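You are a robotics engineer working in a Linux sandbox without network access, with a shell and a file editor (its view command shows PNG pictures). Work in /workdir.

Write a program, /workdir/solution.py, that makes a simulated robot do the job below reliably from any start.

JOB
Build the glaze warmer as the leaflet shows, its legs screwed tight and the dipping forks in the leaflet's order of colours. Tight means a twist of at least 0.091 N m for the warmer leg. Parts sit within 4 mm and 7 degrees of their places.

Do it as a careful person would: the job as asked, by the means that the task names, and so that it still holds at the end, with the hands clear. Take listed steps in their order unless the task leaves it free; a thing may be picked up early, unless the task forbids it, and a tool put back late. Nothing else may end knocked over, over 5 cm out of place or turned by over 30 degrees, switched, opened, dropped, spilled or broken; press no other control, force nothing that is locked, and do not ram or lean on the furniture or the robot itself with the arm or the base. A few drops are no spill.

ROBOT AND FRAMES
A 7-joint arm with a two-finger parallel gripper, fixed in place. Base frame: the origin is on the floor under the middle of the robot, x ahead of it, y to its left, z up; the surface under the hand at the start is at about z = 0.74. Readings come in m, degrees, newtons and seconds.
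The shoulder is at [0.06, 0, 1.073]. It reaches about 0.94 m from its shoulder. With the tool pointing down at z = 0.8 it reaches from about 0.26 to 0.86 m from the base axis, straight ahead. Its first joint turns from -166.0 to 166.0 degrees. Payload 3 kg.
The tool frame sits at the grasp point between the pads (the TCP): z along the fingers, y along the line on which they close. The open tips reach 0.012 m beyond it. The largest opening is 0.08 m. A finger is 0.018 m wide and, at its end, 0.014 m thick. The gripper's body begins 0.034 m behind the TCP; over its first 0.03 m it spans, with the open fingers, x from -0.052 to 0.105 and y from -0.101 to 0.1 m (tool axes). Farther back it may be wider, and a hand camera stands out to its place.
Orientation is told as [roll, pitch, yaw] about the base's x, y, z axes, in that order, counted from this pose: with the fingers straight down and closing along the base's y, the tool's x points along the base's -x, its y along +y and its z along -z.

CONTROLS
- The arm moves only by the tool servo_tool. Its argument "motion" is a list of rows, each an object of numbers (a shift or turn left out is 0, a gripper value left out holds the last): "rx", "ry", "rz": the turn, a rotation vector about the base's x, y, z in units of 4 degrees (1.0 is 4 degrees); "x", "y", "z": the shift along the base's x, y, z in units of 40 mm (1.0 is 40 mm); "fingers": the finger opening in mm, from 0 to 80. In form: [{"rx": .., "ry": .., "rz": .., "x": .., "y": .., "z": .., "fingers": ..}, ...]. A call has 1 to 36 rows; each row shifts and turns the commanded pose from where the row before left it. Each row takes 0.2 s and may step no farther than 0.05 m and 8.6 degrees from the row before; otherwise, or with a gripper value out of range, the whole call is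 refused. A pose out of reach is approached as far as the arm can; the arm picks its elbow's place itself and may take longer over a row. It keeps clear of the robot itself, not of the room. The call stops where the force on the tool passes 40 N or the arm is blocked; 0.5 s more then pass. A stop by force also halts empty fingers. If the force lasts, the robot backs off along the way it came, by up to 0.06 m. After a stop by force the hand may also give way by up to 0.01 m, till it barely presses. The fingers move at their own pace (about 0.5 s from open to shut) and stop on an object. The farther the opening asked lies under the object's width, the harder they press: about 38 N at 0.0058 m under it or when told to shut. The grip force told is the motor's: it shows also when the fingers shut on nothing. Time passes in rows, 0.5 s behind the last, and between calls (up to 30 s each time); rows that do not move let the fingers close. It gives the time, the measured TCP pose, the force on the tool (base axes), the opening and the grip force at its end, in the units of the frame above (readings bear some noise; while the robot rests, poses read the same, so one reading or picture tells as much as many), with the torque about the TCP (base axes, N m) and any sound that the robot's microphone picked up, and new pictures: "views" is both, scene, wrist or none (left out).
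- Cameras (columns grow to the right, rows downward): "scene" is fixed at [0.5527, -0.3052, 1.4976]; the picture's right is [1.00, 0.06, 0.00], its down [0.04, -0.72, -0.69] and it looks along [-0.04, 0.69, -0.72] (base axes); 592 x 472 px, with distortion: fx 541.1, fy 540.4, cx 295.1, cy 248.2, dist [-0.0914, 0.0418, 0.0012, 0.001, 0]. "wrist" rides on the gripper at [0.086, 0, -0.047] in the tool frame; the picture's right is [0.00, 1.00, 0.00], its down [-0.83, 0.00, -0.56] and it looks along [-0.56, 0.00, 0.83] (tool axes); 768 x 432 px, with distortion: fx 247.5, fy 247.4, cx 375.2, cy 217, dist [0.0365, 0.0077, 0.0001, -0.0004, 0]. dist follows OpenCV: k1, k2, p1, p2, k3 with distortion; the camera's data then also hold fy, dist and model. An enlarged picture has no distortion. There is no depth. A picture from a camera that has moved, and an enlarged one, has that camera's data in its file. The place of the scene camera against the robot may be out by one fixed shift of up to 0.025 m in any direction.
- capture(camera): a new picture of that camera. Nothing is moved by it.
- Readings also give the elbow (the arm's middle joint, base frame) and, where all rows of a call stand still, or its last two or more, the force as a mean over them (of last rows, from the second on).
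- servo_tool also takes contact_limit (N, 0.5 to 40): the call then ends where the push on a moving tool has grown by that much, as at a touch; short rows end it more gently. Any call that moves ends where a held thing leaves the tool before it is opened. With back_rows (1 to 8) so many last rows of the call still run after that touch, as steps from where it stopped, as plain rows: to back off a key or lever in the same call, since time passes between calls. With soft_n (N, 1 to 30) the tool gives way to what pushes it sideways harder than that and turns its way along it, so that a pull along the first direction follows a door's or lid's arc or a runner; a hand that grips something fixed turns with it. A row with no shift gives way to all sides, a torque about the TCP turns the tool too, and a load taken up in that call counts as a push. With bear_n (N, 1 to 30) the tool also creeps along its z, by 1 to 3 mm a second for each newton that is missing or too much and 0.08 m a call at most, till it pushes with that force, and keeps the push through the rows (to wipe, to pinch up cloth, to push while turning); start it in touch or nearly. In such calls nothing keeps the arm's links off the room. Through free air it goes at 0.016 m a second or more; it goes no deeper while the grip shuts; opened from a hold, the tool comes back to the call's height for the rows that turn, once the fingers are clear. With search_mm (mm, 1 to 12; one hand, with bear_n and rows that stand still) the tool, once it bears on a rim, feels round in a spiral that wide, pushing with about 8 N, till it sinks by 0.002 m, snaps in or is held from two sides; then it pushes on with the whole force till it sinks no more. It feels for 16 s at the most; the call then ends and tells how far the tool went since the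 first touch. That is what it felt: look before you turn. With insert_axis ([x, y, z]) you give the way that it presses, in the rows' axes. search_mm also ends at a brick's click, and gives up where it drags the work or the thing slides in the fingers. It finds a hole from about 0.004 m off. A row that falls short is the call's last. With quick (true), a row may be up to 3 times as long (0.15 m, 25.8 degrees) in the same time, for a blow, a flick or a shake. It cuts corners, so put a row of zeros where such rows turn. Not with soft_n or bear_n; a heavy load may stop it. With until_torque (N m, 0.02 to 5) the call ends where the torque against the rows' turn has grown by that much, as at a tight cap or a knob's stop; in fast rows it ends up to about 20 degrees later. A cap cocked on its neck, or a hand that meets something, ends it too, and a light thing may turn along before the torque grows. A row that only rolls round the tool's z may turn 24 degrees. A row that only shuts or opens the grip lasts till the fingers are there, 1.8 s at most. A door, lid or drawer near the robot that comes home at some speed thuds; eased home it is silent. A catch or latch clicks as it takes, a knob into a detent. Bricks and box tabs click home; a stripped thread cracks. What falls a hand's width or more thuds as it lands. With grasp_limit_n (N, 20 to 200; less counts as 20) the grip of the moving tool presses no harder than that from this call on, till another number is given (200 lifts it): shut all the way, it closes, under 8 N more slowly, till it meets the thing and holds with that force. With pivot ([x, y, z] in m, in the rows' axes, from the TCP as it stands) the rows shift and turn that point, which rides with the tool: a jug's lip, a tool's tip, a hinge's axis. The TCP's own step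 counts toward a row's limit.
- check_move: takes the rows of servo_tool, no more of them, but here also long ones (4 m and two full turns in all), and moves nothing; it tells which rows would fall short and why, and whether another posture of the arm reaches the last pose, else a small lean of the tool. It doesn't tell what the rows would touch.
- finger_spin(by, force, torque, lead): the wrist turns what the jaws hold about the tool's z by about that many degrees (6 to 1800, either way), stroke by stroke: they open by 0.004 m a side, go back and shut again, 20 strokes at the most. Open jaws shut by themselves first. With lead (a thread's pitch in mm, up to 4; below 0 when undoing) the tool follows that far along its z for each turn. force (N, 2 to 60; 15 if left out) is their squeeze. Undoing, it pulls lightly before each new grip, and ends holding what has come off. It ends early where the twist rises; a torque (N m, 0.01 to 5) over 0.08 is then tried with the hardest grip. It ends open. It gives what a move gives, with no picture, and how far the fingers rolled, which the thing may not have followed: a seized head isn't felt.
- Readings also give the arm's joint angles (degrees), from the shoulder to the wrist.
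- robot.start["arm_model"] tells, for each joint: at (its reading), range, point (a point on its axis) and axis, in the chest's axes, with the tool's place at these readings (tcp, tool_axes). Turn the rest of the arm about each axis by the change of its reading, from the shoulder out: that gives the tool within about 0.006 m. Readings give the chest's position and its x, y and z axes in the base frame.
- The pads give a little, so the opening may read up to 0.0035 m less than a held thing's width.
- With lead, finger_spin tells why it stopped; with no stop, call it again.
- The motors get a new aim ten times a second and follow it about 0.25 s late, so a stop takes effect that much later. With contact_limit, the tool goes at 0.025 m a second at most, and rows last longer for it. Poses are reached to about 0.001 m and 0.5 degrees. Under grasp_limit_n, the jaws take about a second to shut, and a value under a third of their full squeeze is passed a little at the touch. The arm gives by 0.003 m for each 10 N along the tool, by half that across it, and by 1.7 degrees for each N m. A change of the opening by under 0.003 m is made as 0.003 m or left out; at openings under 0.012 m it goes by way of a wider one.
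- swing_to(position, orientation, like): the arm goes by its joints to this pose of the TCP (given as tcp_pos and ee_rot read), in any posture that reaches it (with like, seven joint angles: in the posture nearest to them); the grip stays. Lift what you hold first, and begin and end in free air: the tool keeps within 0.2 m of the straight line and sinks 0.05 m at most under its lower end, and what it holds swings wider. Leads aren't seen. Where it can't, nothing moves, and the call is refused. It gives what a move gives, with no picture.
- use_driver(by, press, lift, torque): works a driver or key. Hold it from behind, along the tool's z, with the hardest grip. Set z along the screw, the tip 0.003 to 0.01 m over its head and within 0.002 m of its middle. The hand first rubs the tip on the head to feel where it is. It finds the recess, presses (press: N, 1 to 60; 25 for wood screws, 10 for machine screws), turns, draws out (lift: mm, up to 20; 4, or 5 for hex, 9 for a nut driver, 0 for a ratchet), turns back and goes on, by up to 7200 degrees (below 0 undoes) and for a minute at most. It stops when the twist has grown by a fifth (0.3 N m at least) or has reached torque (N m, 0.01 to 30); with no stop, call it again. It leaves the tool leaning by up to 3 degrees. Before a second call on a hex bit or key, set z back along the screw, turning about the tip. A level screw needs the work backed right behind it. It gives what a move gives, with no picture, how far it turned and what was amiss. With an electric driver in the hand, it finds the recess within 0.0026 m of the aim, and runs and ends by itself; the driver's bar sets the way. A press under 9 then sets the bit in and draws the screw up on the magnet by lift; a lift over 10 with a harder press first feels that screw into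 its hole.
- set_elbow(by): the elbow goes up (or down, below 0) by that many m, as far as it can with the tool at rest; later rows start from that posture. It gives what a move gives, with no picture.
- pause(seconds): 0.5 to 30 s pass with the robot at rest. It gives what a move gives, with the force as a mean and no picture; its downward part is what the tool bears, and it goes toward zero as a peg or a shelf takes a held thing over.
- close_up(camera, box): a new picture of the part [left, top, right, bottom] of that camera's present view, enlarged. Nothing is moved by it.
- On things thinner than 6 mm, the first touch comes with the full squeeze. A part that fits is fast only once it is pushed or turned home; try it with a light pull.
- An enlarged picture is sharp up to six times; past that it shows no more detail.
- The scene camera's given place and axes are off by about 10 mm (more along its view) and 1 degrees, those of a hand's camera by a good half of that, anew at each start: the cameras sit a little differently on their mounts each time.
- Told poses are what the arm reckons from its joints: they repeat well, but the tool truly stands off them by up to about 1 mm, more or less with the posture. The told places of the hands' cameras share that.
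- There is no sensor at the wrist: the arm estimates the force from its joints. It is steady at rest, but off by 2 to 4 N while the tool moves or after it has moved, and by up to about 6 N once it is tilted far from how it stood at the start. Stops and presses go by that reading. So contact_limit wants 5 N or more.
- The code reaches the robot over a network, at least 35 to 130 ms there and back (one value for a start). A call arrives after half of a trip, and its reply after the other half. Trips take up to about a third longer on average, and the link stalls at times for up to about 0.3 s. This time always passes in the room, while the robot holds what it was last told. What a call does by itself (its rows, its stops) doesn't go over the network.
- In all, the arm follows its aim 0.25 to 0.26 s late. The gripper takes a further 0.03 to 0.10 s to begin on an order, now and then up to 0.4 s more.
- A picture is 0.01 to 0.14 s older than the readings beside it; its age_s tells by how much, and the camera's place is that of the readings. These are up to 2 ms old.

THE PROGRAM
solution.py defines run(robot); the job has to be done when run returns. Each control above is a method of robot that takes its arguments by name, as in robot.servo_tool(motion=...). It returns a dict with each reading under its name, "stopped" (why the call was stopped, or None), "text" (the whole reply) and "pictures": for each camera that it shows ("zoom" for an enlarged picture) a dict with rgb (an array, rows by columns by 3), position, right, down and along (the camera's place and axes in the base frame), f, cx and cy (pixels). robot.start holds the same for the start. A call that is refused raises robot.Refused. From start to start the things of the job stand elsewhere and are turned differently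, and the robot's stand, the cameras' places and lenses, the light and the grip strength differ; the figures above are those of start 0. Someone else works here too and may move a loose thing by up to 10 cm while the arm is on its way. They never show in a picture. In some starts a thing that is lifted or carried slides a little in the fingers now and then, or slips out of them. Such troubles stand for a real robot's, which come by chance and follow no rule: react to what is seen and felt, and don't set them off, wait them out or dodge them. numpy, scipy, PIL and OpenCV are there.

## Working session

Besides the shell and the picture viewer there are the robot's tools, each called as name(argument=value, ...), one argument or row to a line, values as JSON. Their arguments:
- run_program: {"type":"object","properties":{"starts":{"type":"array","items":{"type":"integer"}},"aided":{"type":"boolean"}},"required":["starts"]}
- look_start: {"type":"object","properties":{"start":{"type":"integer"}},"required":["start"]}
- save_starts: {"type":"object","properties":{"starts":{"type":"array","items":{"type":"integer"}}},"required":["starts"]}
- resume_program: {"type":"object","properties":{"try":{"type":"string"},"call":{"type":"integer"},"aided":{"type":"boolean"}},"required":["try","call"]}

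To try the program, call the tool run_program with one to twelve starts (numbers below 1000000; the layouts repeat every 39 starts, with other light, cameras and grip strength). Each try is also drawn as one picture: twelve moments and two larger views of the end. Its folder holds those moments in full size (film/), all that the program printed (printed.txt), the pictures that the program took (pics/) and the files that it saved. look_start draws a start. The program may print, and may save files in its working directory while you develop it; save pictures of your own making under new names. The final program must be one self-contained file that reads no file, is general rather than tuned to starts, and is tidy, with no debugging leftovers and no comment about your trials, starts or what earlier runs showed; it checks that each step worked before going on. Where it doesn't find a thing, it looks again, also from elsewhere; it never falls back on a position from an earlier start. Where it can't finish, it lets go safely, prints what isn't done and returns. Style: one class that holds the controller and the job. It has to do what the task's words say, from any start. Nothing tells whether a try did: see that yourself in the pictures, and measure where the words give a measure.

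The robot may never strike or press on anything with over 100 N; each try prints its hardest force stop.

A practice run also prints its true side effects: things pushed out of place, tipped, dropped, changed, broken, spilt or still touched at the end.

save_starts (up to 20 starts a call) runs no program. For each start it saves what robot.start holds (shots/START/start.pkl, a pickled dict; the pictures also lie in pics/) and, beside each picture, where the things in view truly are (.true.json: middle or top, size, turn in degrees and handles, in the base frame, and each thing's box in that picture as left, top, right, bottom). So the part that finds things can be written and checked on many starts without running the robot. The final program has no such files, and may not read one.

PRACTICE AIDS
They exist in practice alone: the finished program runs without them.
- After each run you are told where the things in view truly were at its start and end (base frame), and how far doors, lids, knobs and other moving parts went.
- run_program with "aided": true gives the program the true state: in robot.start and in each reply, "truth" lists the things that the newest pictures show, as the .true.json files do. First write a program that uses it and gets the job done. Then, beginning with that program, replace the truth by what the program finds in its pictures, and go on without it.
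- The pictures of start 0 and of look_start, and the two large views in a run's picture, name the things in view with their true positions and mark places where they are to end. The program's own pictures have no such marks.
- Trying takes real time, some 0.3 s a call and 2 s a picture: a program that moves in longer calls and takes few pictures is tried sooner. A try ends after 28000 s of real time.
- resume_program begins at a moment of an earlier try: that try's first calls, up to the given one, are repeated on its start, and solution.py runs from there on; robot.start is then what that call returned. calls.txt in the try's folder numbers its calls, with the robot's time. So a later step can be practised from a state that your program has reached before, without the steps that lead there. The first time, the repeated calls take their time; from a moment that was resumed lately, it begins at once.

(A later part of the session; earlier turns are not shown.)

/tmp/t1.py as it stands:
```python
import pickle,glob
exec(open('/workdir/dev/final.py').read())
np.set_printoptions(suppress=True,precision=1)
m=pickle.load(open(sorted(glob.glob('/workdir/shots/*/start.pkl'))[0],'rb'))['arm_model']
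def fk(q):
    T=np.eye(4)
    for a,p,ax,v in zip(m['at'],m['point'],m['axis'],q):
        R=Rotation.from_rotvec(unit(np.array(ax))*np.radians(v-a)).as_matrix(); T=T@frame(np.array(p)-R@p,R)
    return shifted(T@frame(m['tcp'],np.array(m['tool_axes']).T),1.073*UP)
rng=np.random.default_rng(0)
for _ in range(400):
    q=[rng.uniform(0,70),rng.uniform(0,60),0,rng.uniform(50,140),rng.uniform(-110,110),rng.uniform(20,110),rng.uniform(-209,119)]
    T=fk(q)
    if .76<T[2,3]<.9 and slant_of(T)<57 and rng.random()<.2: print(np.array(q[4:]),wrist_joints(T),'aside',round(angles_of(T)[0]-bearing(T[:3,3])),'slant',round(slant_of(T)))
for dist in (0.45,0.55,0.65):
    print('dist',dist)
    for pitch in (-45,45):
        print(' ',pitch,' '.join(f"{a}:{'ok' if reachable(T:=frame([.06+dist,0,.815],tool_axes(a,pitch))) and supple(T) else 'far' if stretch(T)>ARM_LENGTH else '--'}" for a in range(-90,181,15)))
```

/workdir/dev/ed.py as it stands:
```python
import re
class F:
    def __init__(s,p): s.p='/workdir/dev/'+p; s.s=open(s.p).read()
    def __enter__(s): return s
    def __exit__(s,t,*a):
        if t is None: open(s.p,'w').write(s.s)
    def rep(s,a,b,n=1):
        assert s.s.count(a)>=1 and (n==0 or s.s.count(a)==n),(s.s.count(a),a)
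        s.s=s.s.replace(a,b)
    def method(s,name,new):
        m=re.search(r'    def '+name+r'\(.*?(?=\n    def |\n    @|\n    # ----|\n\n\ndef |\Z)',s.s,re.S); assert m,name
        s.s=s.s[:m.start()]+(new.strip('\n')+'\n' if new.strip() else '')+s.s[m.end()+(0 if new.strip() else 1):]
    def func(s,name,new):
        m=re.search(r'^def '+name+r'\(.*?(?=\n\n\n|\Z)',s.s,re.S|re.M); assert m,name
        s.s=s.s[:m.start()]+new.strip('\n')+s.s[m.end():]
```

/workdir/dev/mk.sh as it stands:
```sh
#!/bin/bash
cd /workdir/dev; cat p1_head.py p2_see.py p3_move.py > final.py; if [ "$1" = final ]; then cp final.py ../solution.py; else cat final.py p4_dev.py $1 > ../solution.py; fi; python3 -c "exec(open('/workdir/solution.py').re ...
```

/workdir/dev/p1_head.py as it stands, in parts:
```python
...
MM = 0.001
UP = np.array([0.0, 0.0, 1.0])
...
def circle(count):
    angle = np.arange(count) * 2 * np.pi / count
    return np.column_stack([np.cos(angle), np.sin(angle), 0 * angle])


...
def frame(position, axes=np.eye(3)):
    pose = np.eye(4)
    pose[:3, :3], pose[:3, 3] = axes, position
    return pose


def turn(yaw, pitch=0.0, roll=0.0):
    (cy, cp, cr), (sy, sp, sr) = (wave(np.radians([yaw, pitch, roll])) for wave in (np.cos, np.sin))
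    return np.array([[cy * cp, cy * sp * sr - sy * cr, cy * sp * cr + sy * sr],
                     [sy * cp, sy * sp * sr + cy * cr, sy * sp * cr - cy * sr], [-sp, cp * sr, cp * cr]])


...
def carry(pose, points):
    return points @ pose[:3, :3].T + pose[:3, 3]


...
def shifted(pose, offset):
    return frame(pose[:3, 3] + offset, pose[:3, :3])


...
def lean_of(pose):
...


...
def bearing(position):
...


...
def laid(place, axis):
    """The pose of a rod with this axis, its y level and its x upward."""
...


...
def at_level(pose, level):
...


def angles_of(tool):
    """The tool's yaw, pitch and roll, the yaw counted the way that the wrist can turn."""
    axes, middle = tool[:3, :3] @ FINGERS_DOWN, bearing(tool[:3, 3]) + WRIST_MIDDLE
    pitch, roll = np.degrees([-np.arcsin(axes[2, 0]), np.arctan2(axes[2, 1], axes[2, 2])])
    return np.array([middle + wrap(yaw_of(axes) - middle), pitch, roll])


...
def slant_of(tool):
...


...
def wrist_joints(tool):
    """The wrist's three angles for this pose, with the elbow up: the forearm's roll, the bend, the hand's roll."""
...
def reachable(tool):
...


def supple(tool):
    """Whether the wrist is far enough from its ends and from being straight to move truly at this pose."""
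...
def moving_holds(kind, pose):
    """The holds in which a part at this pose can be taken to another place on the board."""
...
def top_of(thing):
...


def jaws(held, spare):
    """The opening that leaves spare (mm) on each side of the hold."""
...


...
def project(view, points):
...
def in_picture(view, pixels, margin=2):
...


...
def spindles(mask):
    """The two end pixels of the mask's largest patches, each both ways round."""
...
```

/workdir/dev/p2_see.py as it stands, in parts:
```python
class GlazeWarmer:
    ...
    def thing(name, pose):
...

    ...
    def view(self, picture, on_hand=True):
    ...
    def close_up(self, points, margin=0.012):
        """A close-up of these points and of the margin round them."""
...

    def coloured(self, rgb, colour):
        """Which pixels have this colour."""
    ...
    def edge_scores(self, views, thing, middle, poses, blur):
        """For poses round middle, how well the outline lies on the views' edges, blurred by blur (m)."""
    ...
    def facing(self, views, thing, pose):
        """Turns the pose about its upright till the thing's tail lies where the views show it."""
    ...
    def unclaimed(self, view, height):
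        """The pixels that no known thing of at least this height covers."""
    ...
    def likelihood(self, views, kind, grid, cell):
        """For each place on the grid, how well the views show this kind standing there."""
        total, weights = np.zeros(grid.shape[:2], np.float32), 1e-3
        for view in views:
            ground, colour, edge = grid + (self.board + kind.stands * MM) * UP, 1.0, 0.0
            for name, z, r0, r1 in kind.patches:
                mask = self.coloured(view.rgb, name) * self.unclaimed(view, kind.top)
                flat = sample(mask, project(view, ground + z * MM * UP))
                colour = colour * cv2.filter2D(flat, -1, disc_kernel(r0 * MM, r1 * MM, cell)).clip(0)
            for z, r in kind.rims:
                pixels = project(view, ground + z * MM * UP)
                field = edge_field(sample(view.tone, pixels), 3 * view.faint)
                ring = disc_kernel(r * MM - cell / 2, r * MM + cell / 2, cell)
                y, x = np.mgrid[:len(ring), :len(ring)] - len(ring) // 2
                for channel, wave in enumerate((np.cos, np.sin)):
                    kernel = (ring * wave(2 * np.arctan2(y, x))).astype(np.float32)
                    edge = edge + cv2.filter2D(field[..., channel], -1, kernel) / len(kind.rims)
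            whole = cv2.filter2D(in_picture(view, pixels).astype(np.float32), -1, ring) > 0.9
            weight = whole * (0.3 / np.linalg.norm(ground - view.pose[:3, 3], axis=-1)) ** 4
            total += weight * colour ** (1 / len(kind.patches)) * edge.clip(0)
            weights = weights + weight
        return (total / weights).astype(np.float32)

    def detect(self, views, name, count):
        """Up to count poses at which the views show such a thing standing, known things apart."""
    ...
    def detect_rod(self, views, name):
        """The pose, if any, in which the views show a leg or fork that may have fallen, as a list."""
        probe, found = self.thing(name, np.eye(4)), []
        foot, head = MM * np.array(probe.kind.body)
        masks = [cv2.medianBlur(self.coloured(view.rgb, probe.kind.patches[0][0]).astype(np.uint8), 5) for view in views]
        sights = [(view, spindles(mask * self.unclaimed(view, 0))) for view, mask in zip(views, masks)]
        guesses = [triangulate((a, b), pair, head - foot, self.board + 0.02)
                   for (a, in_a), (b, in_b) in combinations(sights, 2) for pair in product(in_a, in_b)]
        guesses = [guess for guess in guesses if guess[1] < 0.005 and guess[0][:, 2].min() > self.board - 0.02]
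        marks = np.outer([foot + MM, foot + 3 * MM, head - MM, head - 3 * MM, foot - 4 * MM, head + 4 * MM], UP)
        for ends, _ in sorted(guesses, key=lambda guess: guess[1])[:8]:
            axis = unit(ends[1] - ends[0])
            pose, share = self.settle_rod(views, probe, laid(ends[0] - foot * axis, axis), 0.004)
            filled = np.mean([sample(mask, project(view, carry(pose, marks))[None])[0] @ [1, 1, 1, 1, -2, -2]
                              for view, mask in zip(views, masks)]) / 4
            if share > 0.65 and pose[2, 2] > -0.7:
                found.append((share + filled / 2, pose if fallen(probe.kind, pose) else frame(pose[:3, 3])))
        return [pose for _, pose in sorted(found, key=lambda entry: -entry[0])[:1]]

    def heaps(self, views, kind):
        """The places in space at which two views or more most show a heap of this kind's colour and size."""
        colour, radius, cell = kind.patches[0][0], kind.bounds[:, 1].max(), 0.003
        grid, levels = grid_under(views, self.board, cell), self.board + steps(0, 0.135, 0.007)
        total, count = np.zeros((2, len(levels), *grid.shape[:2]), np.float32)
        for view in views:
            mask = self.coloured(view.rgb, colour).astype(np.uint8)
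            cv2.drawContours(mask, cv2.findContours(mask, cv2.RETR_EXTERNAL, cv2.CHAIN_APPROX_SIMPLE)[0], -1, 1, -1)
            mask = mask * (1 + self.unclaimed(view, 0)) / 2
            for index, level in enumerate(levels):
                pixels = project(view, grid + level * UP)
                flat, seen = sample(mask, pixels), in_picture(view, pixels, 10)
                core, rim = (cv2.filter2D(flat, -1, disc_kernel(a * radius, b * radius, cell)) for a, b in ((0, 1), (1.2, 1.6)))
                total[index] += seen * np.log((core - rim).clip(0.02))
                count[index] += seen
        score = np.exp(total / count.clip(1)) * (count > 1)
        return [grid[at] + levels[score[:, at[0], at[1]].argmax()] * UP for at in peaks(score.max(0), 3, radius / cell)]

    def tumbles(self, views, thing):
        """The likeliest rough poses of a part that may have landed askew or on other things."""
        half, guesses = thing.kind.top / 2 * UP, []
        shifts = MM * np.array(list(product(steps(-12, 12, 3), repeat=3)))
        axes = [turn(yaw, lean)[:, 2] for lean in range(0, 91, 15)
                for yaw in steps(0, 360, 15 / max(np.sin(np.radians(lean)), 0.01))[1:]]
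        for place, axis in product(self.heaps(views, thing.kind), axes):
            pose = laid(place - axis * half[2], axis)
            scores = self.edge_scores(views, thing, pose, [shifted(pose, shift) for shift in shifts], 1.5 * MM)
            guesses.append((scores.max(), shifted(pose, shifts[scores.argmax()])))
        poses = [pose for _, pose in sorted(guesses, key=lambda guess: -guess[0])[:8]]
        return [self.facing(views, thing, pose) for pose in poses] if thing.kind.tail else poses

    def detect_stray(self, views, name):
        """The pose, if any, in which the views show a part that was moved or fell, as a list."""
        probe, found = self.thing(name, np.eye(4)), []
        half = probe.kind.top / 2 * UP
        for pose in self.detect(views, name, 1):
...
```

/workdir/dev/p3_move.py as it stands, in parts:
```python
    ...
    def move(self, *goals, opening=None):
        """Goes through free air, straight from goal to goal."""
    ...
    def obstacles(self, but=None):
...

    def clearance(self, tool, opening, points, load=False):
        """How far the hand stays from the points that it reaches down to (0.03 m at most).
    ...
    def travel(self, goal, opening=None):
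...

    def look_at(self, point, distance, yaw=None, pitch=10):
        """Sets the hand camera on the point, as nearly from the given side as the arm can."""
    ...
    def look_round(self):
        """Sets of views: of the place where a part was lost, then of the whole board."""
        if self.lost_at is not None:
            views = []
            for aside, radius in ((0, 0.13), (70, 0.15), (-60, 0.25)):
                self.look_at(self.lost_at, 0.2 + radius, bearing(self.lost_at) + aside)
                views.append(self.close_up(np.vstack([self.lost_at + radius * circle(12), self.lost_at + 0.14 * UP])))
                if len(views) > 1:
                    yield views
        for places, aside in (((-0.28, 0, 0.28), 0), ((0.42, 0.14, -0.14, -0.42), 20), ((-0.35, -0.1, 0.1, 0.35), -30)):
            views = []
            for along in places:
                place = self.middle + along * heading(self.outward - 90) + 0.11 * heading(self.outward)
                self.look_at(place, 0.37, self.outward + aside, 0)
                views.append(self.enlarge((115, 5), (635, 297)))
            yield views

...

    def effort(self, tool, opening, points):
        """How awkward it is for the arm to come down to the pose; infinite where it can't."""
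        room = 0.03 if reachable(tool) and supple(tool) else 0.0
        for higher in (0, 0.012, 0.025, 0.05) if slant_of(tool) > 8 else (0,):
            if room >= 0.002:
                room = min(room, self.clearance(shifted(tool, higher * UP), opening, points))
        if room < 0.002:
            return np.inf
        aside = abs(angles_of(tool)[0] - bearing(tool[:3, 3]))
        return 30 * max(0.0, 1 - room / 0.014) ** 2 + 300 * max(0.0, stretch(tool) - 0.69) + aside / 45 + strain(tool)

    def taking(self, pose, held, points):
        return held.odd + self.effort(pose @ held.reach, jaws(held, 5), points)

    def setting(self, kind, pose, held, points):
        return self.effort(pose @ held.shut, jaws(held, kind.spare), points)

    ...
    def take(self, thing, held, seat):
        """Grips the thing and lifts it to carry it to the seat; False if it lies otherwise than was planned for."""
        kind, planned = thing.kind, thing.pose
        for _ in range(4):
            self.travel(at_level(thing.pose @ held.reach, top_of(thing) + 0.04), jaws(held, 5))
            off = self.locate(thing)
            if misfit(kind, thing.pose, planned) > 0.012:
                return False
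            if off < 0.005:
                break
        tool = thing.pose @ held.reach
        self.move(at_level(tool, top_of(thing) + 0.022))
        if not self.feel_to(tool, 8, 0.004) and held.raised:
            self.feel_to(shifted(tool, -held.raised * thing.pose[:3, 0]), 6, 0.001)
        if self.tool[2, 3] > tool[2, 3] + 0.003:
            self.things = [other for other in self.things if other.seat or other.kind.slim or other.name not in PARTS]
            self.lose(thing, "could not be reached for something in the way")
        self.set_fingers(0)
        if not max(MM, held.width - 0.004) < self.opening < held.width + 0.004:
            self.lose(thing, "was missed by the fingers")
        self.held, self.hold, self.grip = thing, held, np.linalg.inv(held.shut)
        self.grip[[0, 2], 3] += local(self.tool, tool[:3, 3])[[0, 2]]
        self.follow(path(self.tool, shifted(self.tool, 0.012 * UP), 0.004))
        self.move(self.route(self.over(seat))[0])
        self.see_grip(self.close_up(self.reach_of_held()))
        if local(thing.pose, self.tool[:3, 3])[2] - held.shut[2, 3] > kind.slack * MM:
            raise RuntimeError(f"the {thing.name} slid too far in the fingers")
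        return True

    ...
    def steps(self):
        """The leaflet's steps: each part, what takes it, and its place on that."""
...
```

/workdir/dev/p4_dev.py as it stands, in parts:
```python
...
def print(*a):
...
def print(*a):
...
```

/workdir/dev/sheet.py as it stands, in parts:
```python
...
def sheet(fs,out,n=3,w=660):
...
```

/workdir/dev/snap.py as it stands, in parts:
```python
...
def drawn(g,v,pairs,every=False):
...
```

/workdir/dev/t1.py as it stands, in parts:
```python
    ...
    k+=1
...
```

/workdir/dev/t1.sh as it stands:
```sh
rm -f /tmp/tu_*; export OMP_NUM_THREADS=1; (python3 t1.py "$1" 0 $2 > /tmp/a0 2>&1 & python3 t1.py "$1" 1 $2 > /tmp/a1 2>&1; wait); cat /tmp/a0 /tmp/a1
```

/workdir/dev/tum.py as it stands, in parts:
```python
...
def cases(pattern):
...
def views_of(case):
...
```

View /workdir/dev/t.png

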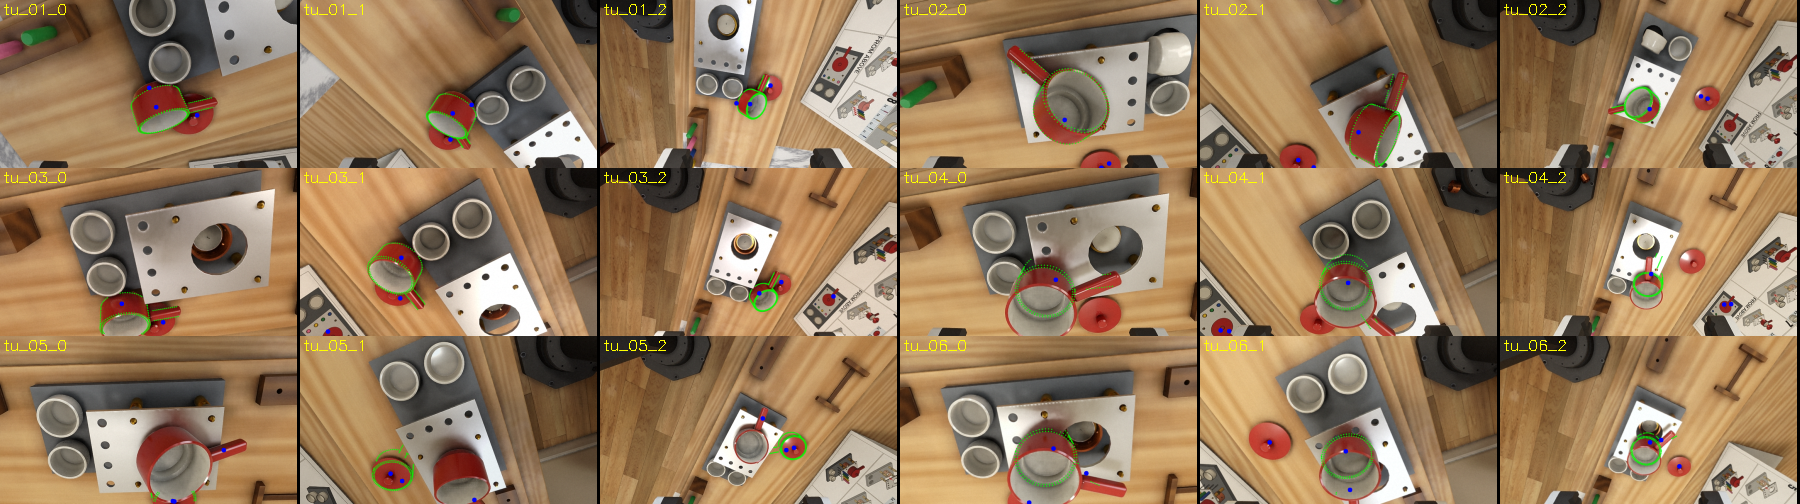

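```bash
cd /workdir/dev; cat > e5.py <<'E'
from ed import F
with F('p2_see.py') as f:
    f.rep('''            mask = self.coloured(view.rgb, colour).astype(np.uint8)
            cv2.drawContours(mask, cv2.findContours(mask, cv2.RETR_EXTERNAL, cv2.CHAIN_APPROX_SIMPLE)[0], -1, 1, -1)
            mask = mask * (1 + self.unclaimed(view, 0)) / 2
''','''            mask = self.coloured(view.rgb, colour) * np.float32(0.4)
            free = cv2.morphologyEx((mask * self.unclaimed(view, 0) > 0).astype(np.uint8), cv2.MORPH_CLOSE, np.ones((7, 7)))
            for contour in cv2.findContours(free, cv2.RETR_EXTERNAL, cv2.CHAIN_APPROX_SIMPLE)[0]:
                cv2.fillConvexPoly(mask, cv2.convexHull(contour), 1)
''')
    f.method('tumbles','''
    def tumbles(self, views, thing):
        """The likeliest rough poses of a part that may have landed askew or on other things."""
        def best(place, axis, cell):
            pose = laid(place - axis * thing.kind.top / 2, axis)
            shifts = cell * np.array(list(product(range(-4, 5), repeat=3)))
            scores = self.edge_scores(views, thing, pose, [shifted(pose, shift) for shift in shifts], cell / 2)
            return -scores.max(), place + shifts[scores.argmax()], axis

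        axes = [turn(yaw, lean)[:, 2] for lean in range(0, 91, 15)
                for yaw in steps(0, 360, 15 / max(np.sin(np.radians(lean)), 0.01))[1:]]
        guesses = [(0, place, axis) for place in self.heaps(views, thing.kind) for axis in axes]
        for cell, count in ((thing.kind.width * MM / 13, 30), (2 * MM, 8)):
            guesses = sorted((best(place, axis, cell) for _, place, axis in guesses), key=lambda guess: guess[0])[:count]
        poses = [laid(place - axis * thing.kind.top / 2, axis) for _, place, axis in guesses]
        return [self.facing(views, thing, pose) for pose in poses] if thing.kind.tail else poses
'''.replace("thing.kind.width * MM / 13","thing.kind.bounds[:, 1].max() / 6.5"))
with F('p3_move.py') as f:
    f.rep('''                self.look_at(self.lost_at, 0.2 + radius, bearing(self.lost_at) + aside)
                views.append(self.close_up(np.vstack([self.lost_at + radius * circle(12), self.lost_at + 0.14 * UP])))
''','''                self.look_at(self.lost_at + 0.04 * UP, 0.2 + radius, bearing(self.lost_at) + aside)
                views.append(self.close_up(self.lost_at + np.vstack([radius * circle(12), 0.07 * circle(8) + 0.13 * UP])))
''')
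E
python3 e5.py; ./mk.sh x7.py; bash t1.sh '033_*' pot; python3 sheet.py 6 300 /tmp/tu_*
```

```text
1748 ../solution.py
start1 pot tilt 53 3 heap [6, 38, 209] | 0.89/1/53 0.83/3/53 0.46/2/48 0.39/222/28 113s
start2 pot tilt 0 3 heap [21, 297, 36] | 0.92/1/0 0.91/1/0 0.64/1/6 0.63/4/6 109s
start8 pot tilt 0 3 heap [29, 178, 84] | 0.44/47/13 0.42/185/15 0.38/194/12 0.38/185/19 116s
start0 pot tilt 41 3 heap [4, 41, 47] | 0.83/2/41 0.53/7/0 0.51/3/29 0.50/6/15 117s
start10 pot tilt 22 3 heap [7, 55, 237] | 0.87/1/22 0.85/1/22 0.82/1/22 0.63/2/19 116s
start6 pot tilt 20 3 heap [56, 168, 10] | 0.93/2/20 0.76/2/21 0.60/3/18 0.59/2/22 118s
```

```bash
cd /workdir/dev; timeout 570 bash t1.sh '033_*' tealight,screen,lid,holder
```

```text
start0 screen tilt 90 3 heap [1, 31, 33] | 0.85/2/90 0.48/8/62 0.47/11/0 0.46/6/44 87s
start10 holder tilt 0 3 heap [9, 31, 37] | 0.90/2/0 0.90/2/0 0.89/2/0 0.89/2/0 82s
start10 lid tilt 17 3 heap [6, 47, 180] | 0.92/2/17 0.92/2/17 0.92/2/17 0.60/13/12 44s
start12 tealight tilt 90 3 heap [108, 182, 7] | 0.83/2/90 0.81/1/90 0.78/113/0 0.63/7/48 38s
start2 holder tilt 0 3 heap [2, 33, 35] | 0.92/1/0 0.92/1/0 0.92/1/0 0.90/1/0 69s
start4 holder tilt 13 3 heap [4, 30, 38] | 0.85/1/13 0.72/5/19 0.71/11/0 0.70/4/9 69s
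start0 holder tilt 0 3 heap [2, 28, 36] | 0.93/2/0 0.93/2/0 0.92/2/0 0.91/2/0 73s
start1 screen tilt 0 3 heap [8, 42, 50] | 0.95/1/0 0.94/1/0 0.93/1/0 0.93/1/0 95s
start10 tealight tilt 23 3 heap [4, 146, 248] | 0.86/2/25 0.86/2/25 0.85/2/24 0.84/2/24 40s
start12 holder tilt 0 3 heap [3, 34, 40] | 0.86/1/0 0.85/1/0 0.85/2/0 0.70/5/9 63s
start13 screen tilt 24 3 heap [3, 46, 36] | 0.96/2/24 0.96/2/24 0.95/2/24 0.95/2/24 77s
start2 screen tilt 26 3 heap [4, 42, 28] | 0.95/1/26 0.94/1/26 0.93/1/26 0.93/1/26 84s
```

```bash
cd /workdir; grep -A14 "STRAY screen" runs/033_start0/log.txt | grep -v "^   #" | cut -c1-200 | head -12; echo; grep -A22 -m1 "STRAY screen" runs/033_start2/log.txt | cut -c1-210; echo;  grep -A14 -m1 "STRAY screen" runs/033_start13/log.txt | cut -c1-210
```

```text
  STRAY screen 2 0.49 0.45 0.41 0.49 0.41 0.86 0.47 0.43 0.88 ['[316.3 531.2 776. ] yaw -156.5 lean 89.9']
  plan screen inf None
 no detour from [316.3 531.2 776. ] yaw -156.5 lean 89.9 to None None
Trying again, as the screen can't be reached.
!!track_base from [458.3 351.3 765.5] yaw -44.9 lean 0.0
!!base [458.7 351.4 765.5] yaw -45.0 lean 0.0
  plan screen inf None
 no detour from [316.3 531.2 776. ] yaw -156.5 lean 89.9 to None None
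Trying again, as the screen can't be reached.

  STRAY screen 2 0.54 0.93 0.92 0.93 0.42 0.83 0.46 0.43 0.51 ['[481.3 397.6 777.3] yaw -60.1 lean 26.0']
  plan screen 32 pick [ 40.15   1.73 -25.18] put [42.7 -5.   0. ] at z 28 odd 0 w 54
  take screen at [481.3 397.6 777.3] yaw -60.1 lean 26.0
   #293 t855 servo_tool 21 {} -> [475.7 408.7 857. ] [-25.3, 1.7, 40.1] F[-3.1, 1.3, 1.7] T[-0.18, -0.18, 0.16] w64.0 J[ 20  32  33 112 -51  59  44]
   #294 close_up {'camera': 'wrist', 'box': [291, 156, 549, 301]}
  settle screen share 1.00 shift [ 0.26  0.47 -0.35]
   #295 t856 servo_tool 1 {} -> [475.8 408.5 840.3] [-25.2, 1.7, 40.1] F[-1.4, 0.6, 1.2] T[-0.11, 0.02, 0.16] w64.0 J[ 20  34  32 112 -52  58  45]
   #296 t858 servo_tool 10 {'contact_limit': 8} -> [476.4 408.6 801.9] [-25.2, 1.7, 40.1] F[-1.9, 0.8, 1.8] T[-0.14, 0.03, 0.31] w64.0 J[ 22  39  30 111 -55  56  48]
   #297 t860 servo_tool 1 {} -> [476.4 408.6 801.8] [-25.2, 1.7, 40.1] F[-1.8, 0.9, 1.5] T[-0.2, 0.02, 0.31] w7.3 J[ 22  39  30 111 -55  56  48]
!!screen was missed by the fingers (lift 0 way 0)
Trying again, as the screen was missed by the fingers.
   #298 t861 servo_tool 1 {} -> [476.4 408.6 801.9] [-25.2, 1.7, 40.1] F[-1.9, 1.0, 1.6] T[-0.17, 0.04, 0.32] w15.2 J[ 22  39  30 111 -55  56  48]
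   #299 t862 servo_tool 5 {} -> [475.6 408.4 948.8] [-25.2, 1.7, 40.2] F[-1.7, 2.4, -0.8] T[-0.28, -0.01, 0.08] w15.2 J[ 17  22  37 112 -42  65  36]
!!track_base from [491.1 380.5 765.1] yaw -47.3 lean 0.0
   #300 t864 servo_tool 4 {} -> [ 476.1  408.6 1060.3] [-25.2, 1.7, 40.2] F[-1.6, 0.4, 0.1] T[-0.09, 0.01, 0.14] w15.2 J[ 15  13  40 107 -34  75  27]
   #301 t866 servo_tool 8 {} -> [ 508.1  320.9 1060. ] [0.0, 19.9, 42.5] F[-1.4, 0.9, 0.3] T[-0.16, -0.09, 0.08] w79.9
   #302 close_up {'camera': 'wrist', 'box': [142, 67, 610, 330]}
!!base [490.7 380.8 765.1] yaw -47.3 lean 0.0
   #303 t868 servo_tool 6 {} -> [439.3 359.  989.5] [0.3, 10.1, 43.6] F[-1.6, 1.6, 0.9] T[-0.2, -0.11, 0.14] w79.9
   #304 close_up {'camera': 'wrist', 'box': [204, 104, 546, 297]}
   #305 t869 servo_tool 1 {} -> [ 439.4  358.2 1007.6] [0.3, 10.1, 43.6] F[-1.2, 1.3, 1.1] T[-0.19, 0.02, 0.04] w79.9
   #306 t872 servo_tool 15 {} -> [ 508.6  338.1 1007.7] [-0.2, 9.7, 113.0] F[-3.4, 1.2, 1.1] T[-0.28, -0.29, 0.09] w79.9
   #307 close_up {'camera': 'wrist', 'box': [191, 90, 569, 302]}

  STRAY screen 2 0.51 0.97 0.95 0.96 0.96 0.50 0.72 0.51 0.43 ['[433.2 449.8 775.9] yaw -59.9 lean 24.5']
  plan screen 21 pick [ 40.3    1.82 -24.41] put [45.49 -0.    0.  ] at z 27 odd 0 w 54
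  take screen at [433.2 449.8 775.9] yaw -59.9 lean 24.5
   #271 t818 servo_tool 23 {} -> [425.9 458.  856.6] [-24.8, 1.9, 40.2] F[-1.8, 1.4, -0.6] T[-0.23, -0.29, 0.03] w64.0 J[ 39  30  19 110 -40  58  43]
   #272 close_up {'camera': 'wrist', 'box': [269, 155, 541, 308]}
  settle screen share 0.99 shift [-0.43  0.05 -0.08]
   #273 t819 servo_tool 1 {} -> [425.8 458.8 838.4] [-24.3, 1.7, 40.2] F[-1.6, 1.2, 0.6] T[-0.25, -0.31, 0.0] w64.0 J[ 40  32  18 110 -41  56  44]
   #274 t822 servo_tool 10 {'contact_limit': 8} -> [425.7 459.2 814.2] [-24.0, 1.6, 40.2] F[-0.8, 0.7, -1.2] T[-0.44, -0.24, 0.06] w64.0 J[ 40  35  18 110 -42  54  46] STOP stopped in row 8: the force on the to
!!screen could not be reached for something in the way (lift 0 way 0)
Trying again, as the screen could not be reached for something in the way.
   #275 t823 servo_tool 1 {} -> [425.9 459.1 814.6] [-24.4, 1.8, 40.2] F[-0.8, 1.0, -1.3] T[-0.23, -0.32, 0.13] w72.0 J[ 40  35  17 109 -42  54  46]
   #276 t824 servo_tool 5 {} -> [426.4 459.1 949.3] [-24.4, 1.8, 40.2] F[-0.5, 2.1, -1.5] T[-0.47, -0.18, 0.11] w72.0 J[ 38  21  21 110 -34  65  36]
!!track_base from [451.9 426.5 764.8] yaw -44.5 lean 0.0
   #277 t826 servo_tool 4 {} -> [ 426.6  458.7 1060. ] [-24.3, 1.8, 40.3] F[-0.7, 0.9, -1.7] T[-0.23, -0.2, 0.11] w72.0 J[ 37  14  23 104 -28  76  29]
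   #278 t828 servo_tool 8 {} -> [ 471.6  368.2 1060.3] [-0.2, 20.0, 45.3] F[-0.7, 1.2, -1.9] T[-0.32, -0.17, 0.04] w80.0 J[ 24  14  20 100  -5  87   0]
```

```bash
cd /workdir/dev; cat > t2.py <<'E'
from tum import *
ims=[]
for c in cases('033_start12')+cases('033_start0'):
    g,V,w,extra,tr=views_of(c)
    if not tr or tr[1]!=90: continue
    P=g.detect(V[:2],c[1],1)
    ims+=[drawn(g,v,[(g.thing(c[1],np.eye(4)),p) for p in P]) for v in V]
sheet(ims,'t.png',3,520)
E
python3 t2.py
```

```text
(no output)
```

View /workdir/dev/t.png

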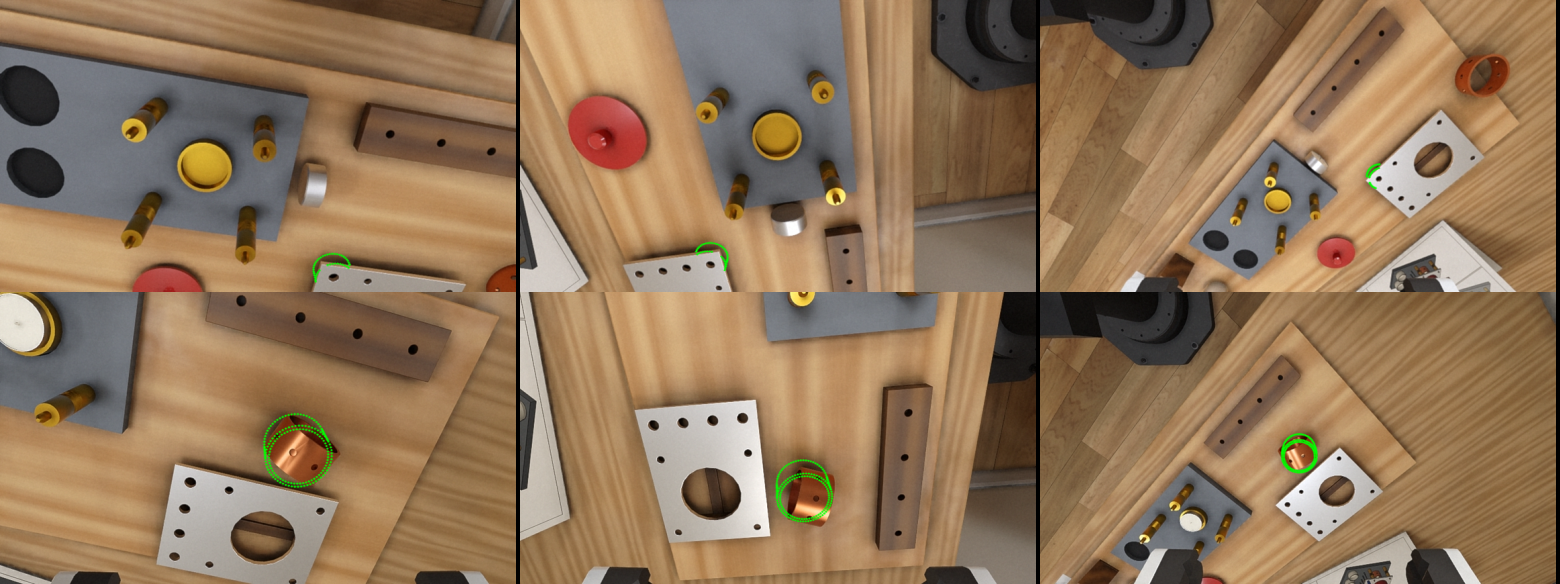

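```bash
cd /workdir/dev; cat > e6.py <<'E'
from ed import F
with F('p1_head.py') as f:
    f.rep('''def angles_of(tool):''','''def way_out(tool):
    """The steepest direction in which the fingers can leave what is between them, scaled to a rise of 1."""
    way = UP - tool[2, 1] * tool[:3, 1]
    return way / max(way[2], 0.1)


def angles_of(tool):''')
with F('p2_see.py') as f:
    f.method('unclaimed','''
    def unclaimed(self, view, colour, height=0):
        """The pixels of this colour that no known part of at least this height covers."""
        mask = self.coloured(view.rgb, colour).astype(np.uint8)
        for thing in self.things:
            glaring = thing.name == "plate" and colour == "white" and not thing.seat
            if glaring or (len(thing.kind.tubes) and thing.kind.top >= height):
                pixels = project(view, carry(thing.pose, thing.kind.cloud))
                if in_picture(view, pixels).any():
                    cv2.fillConvexPoly(mask, cv2.convexHull(pixels.astype(np.int32)), 0)
        return mask
''')
    f.rep("mask = self.coloured(view.rgb, name) * self.unclaimed(view, kind.top)","mask = self.unclaimed(view, name, kind.top).astype(np.float32)")
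    f.rep('''        masks = [cv2.medianBlur(self.coloured(view.rgb, probe.kind.patches[0][0]).astype(np.uint8), 5) for view in views]
        sights = [(view, spindles(mask * self.unclaimed(view, 0))) for view, mask in zip(views, masks)]
''','''        colour = probe.kind.patches[0][0]
        masks = [cv2.medianBlur(self.coloured(view.rgb, colour).astype(np.uint8), 5) for view in views]
        sights = [(view, spindles(cv2.medianBlur(self.unclaimed(view, colour), 5))) for view in views]
''')
    f.rep("cv2.morphologyEx((mask * self.unclaimed(view, 0) > 0).astype(np.uint8), cv2.MORPH_CLOSE","cv2.morphologyEx(self.unclaimed(view, colour), cv2.MORPH_CLOSE")
with F('p3_move.py') as f:
    f.rep('''    def effort(self, tool, opening, points):
        """How awkward it is for the arm to come down to the pose; infinite where it can't."""''','''    def effort(self, tool, way, opening, points):
        """How awkward it is for the arm to come down that way to the pose; infinite where it can't."""''')
    f.rep("self.clearance(shifted(tool, higher * UP), opening, points))","self.clearance(shifted(tool, higher * way), opening, points))")
    f.rep("self.effort(pose @ held.reach, jaws(held, 5), points)","self.effort(pose @ held.reach, way_out(pose @ held.shut), jaws(held, 5), points)")
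    f.rep("self.effort(pose @ held.shut, jaws(held, kind.spare), points)","self.effort(pose @ held.shut, UP, jaws(held, kind.spare), points)")
    f.rep('''        kind, planned = thing.kind, thing.pose
        for _ in range(4):
            self.travel(at_level(thing.pose @ held.reach, top_of(thing) + 0.04), jaws(held, 5))
''','''        def poised(height):
            tool = thing.pose @ held.reach
            return shifted(tool, (top_of(thing) + height - tool[2, 3]) * way_out(thing.pose @ held.shut))

        kind, planned = thing.kind, thing.pose
        for _ in range(4):
            self.travel(poised(0.04), jaws(held, 5))
''')
    f.rep("self.move(at_level(tool, top_of(thing) + 0.022))","self.move(poised(0.022))")
E
python3 e6.py; ./mk.sh x7.py; cat > t5.py <<'E'
from tum import *
from collections import Counter
for run,name in (('033_start0','screen'),('033_start12','tealight'),('033_start1','cup')):
  for c in cases(run):
    g,V,w,extra,tr=views_of(c)
    if not tr or c[1]!=name or tr[1]<80: continue
    r=g.detect_stray(V,name); print(run,name,tr,[f'{s:.2f}/{lean_of(p):.0f}' for s,p in g.found])
    if not r: continue
    t=g.thing(name,r[0]); g.things.append(t); pts=g.obstacles(but=t); C=Counter()
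    for flip in (0,1):
        pose=t.pose@frame([0,0,t.kind.top],turn(0,180)) if flip else t.pose
        print(' axis bearing',np.degrees(np.arctan2(pose[1,2],pose[0,2])),'place bearing',bearing(pose[:3,3]))
        for h in moving_holds(t.kind,pose):
            T=pose@h.reach
            if slant_of(T)<57 and abs(T[2,1])<.1:
                print('   ',angles_of(T).round(),reachable(T),supple(T),wrist_joints(T).round(),round(g.clearance(T,jaws(h,5),pts)*1000,1),round(g.taking(pose,h,pts),1)) if abs(slant_of(T)-45)<3 or abs(slant_of(T)-35)<3 else 0
E
OMP_NUM_THREADS=2 timeout 570 python3 t5.py
```

```text
1760 ../solution.py
033_start0 screen ([0.331, 0.539, 0.777], 90, 115.0) ['0.47/0', '0.85/90', '0.46/44', '0.44/45', '0.46/60', '0.38/49', '0.48/62', '0.40/33', '0.45/62']
 axis bearing -154.62796673499648 place bearing 62.36338410097718
    [205.  45.   0.] True True [-101.   29.  -44.] 6.0 48.5
    [ 25. -45.  -0.] True False [-101.   29.  136.] -14.7 inf
    [205.  35.   0.] True False [-79.  22. -67.] 18.4 inf
    [ 25. -35.  -0.] True False [-79.  22. 113.] -7.2 inf
 axis bearing 25.37203326500355 place bearing 64.23514849952328
    [25. 45. -0.] True True [21. 93. 23.] 2.5 56.7
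    [205. -45.   0.] True True [  21.   93. -157.] -15.5 inf
    [25. 35. -0.] True True [18. 78. 23.] 8.9 33.6
    [205. -35.   0.] True True [  18.   78. -157.] -9.7 inf
033_start12 tealight ([0.394, 0.562, 0.769], 90, 45.0) ['0.83/90', '0.81/90', '0.63/48', '0.60/17', '0.61/13', '0.55/49', '0.55/27', '0.52/33']
 axis bearing -44.84929872787741 place bearing 60.01102611169087
    [-45.  45.   0.] False True [62. 53. 48.] -19.3 inf
    [135. -45.  -0.] True True [  62.   53. -132.] -22.9 inf
    [-45.  35.   0.] False True [53. 45. 56.] -25.7 inf
    [135. -35.  -0.] True True [  53.   45. -124.] -25.7 inf
 axis bearing 135.1507012721226 place bearing 58.65357926768207
    [135.  45.  -0.] True True [-42.  74. -42.] 2.3 58.5
    [-45. -45.   0.] False False [-42.  74. 138.] -24.0 inf
    [135.  35.  -0.] True True [-36.  64. -45.] 4.2 45.2
    [-45. -35.   0.] False False [-36.  64. 135.] -4.1 inf
033_start1 cup ([0.408, 0.426, 0.788], 98, 29.0) ['0.37/28', '0.33/31', '0.40/15', '0.38/21', '0.42/27', '0.34/48', '0.42/8', '0.36/27']
```

```bash
cd /workdir; ls dev runs | head -120; cat dev/mk.sh; wc -l dev/p*.py
```

```text
dev:
bak2
bak3
bak4
bak5
bak6
corr0.npy
d1.py
d2.py
d3.py
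e1.py
e2.py
e3.py
e4.py
e5.py
e6.py
ed.py
f1.py
f2.py
f3.py
f4.py
f5.py
f6.py
f7.py
final.py
g1.py
lay.py
lg.sh
lib0.py
m1.py
m2.py
m3.py
m4.py
m5.py
m6.py
m7.py
m_scene_0.png
m_scene_12.png
m_scene_24.png
m_scene_36.png
m_wrist_0.png
m_wrist_15.png
m_wrist_30.png
mk.sh
mont.py
off1.py
p1_head.py
p2_see.py
p3_move.py
p4_dev.py
r1.py
s1.py
sheet.py
sim.py
slides.py
snap.py
sol_keep.py
spins.py
t.png
t1.py
t1.sh
t2.png
t2.py
t3.py
t4.py
t5.py
truth.py
tum.py
vis0.py
x1.py
x2.py
x3.py
x4.py
x5.py
x6.py
x7.py

runs:
002_start1
004_start0
005_start0
006_start0
007_start0
008_start0
008_start1
008_start24
008_start3
008_start7
008_start9
009_start0
010_start0
011_start0
012_start0
013_start0
013_start9
014_start0
014_start1
014_start2
014_start3
015_start0
015_start4
015_start6
016_start10
016_start11
016_start12
016_start13
016_start14
016_start29
016_start37
016_start4
016_start5
016_start7
016_start8
016_start9
017_start9
018_start9
019_start9
020_start10
020_start37
020_start5
#!/bin/bash
cd /workdir/dev; cat p1_head.py p2_see.py p3_move.py > final.py; if [ "$1" = final ]; then cp final.py ../solution.py; else cat final.py p4_dev.py $1 > ../solution.py; fi; python3 -c "exec(open('/workdir/solution.py').read())" && wc -l ../solution.py
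  585 dev/p1_head.py
  410 dev/p2_see.py
  609 dev/p3_move.py
  105 dev/p4_dev.py
 1709 total
```

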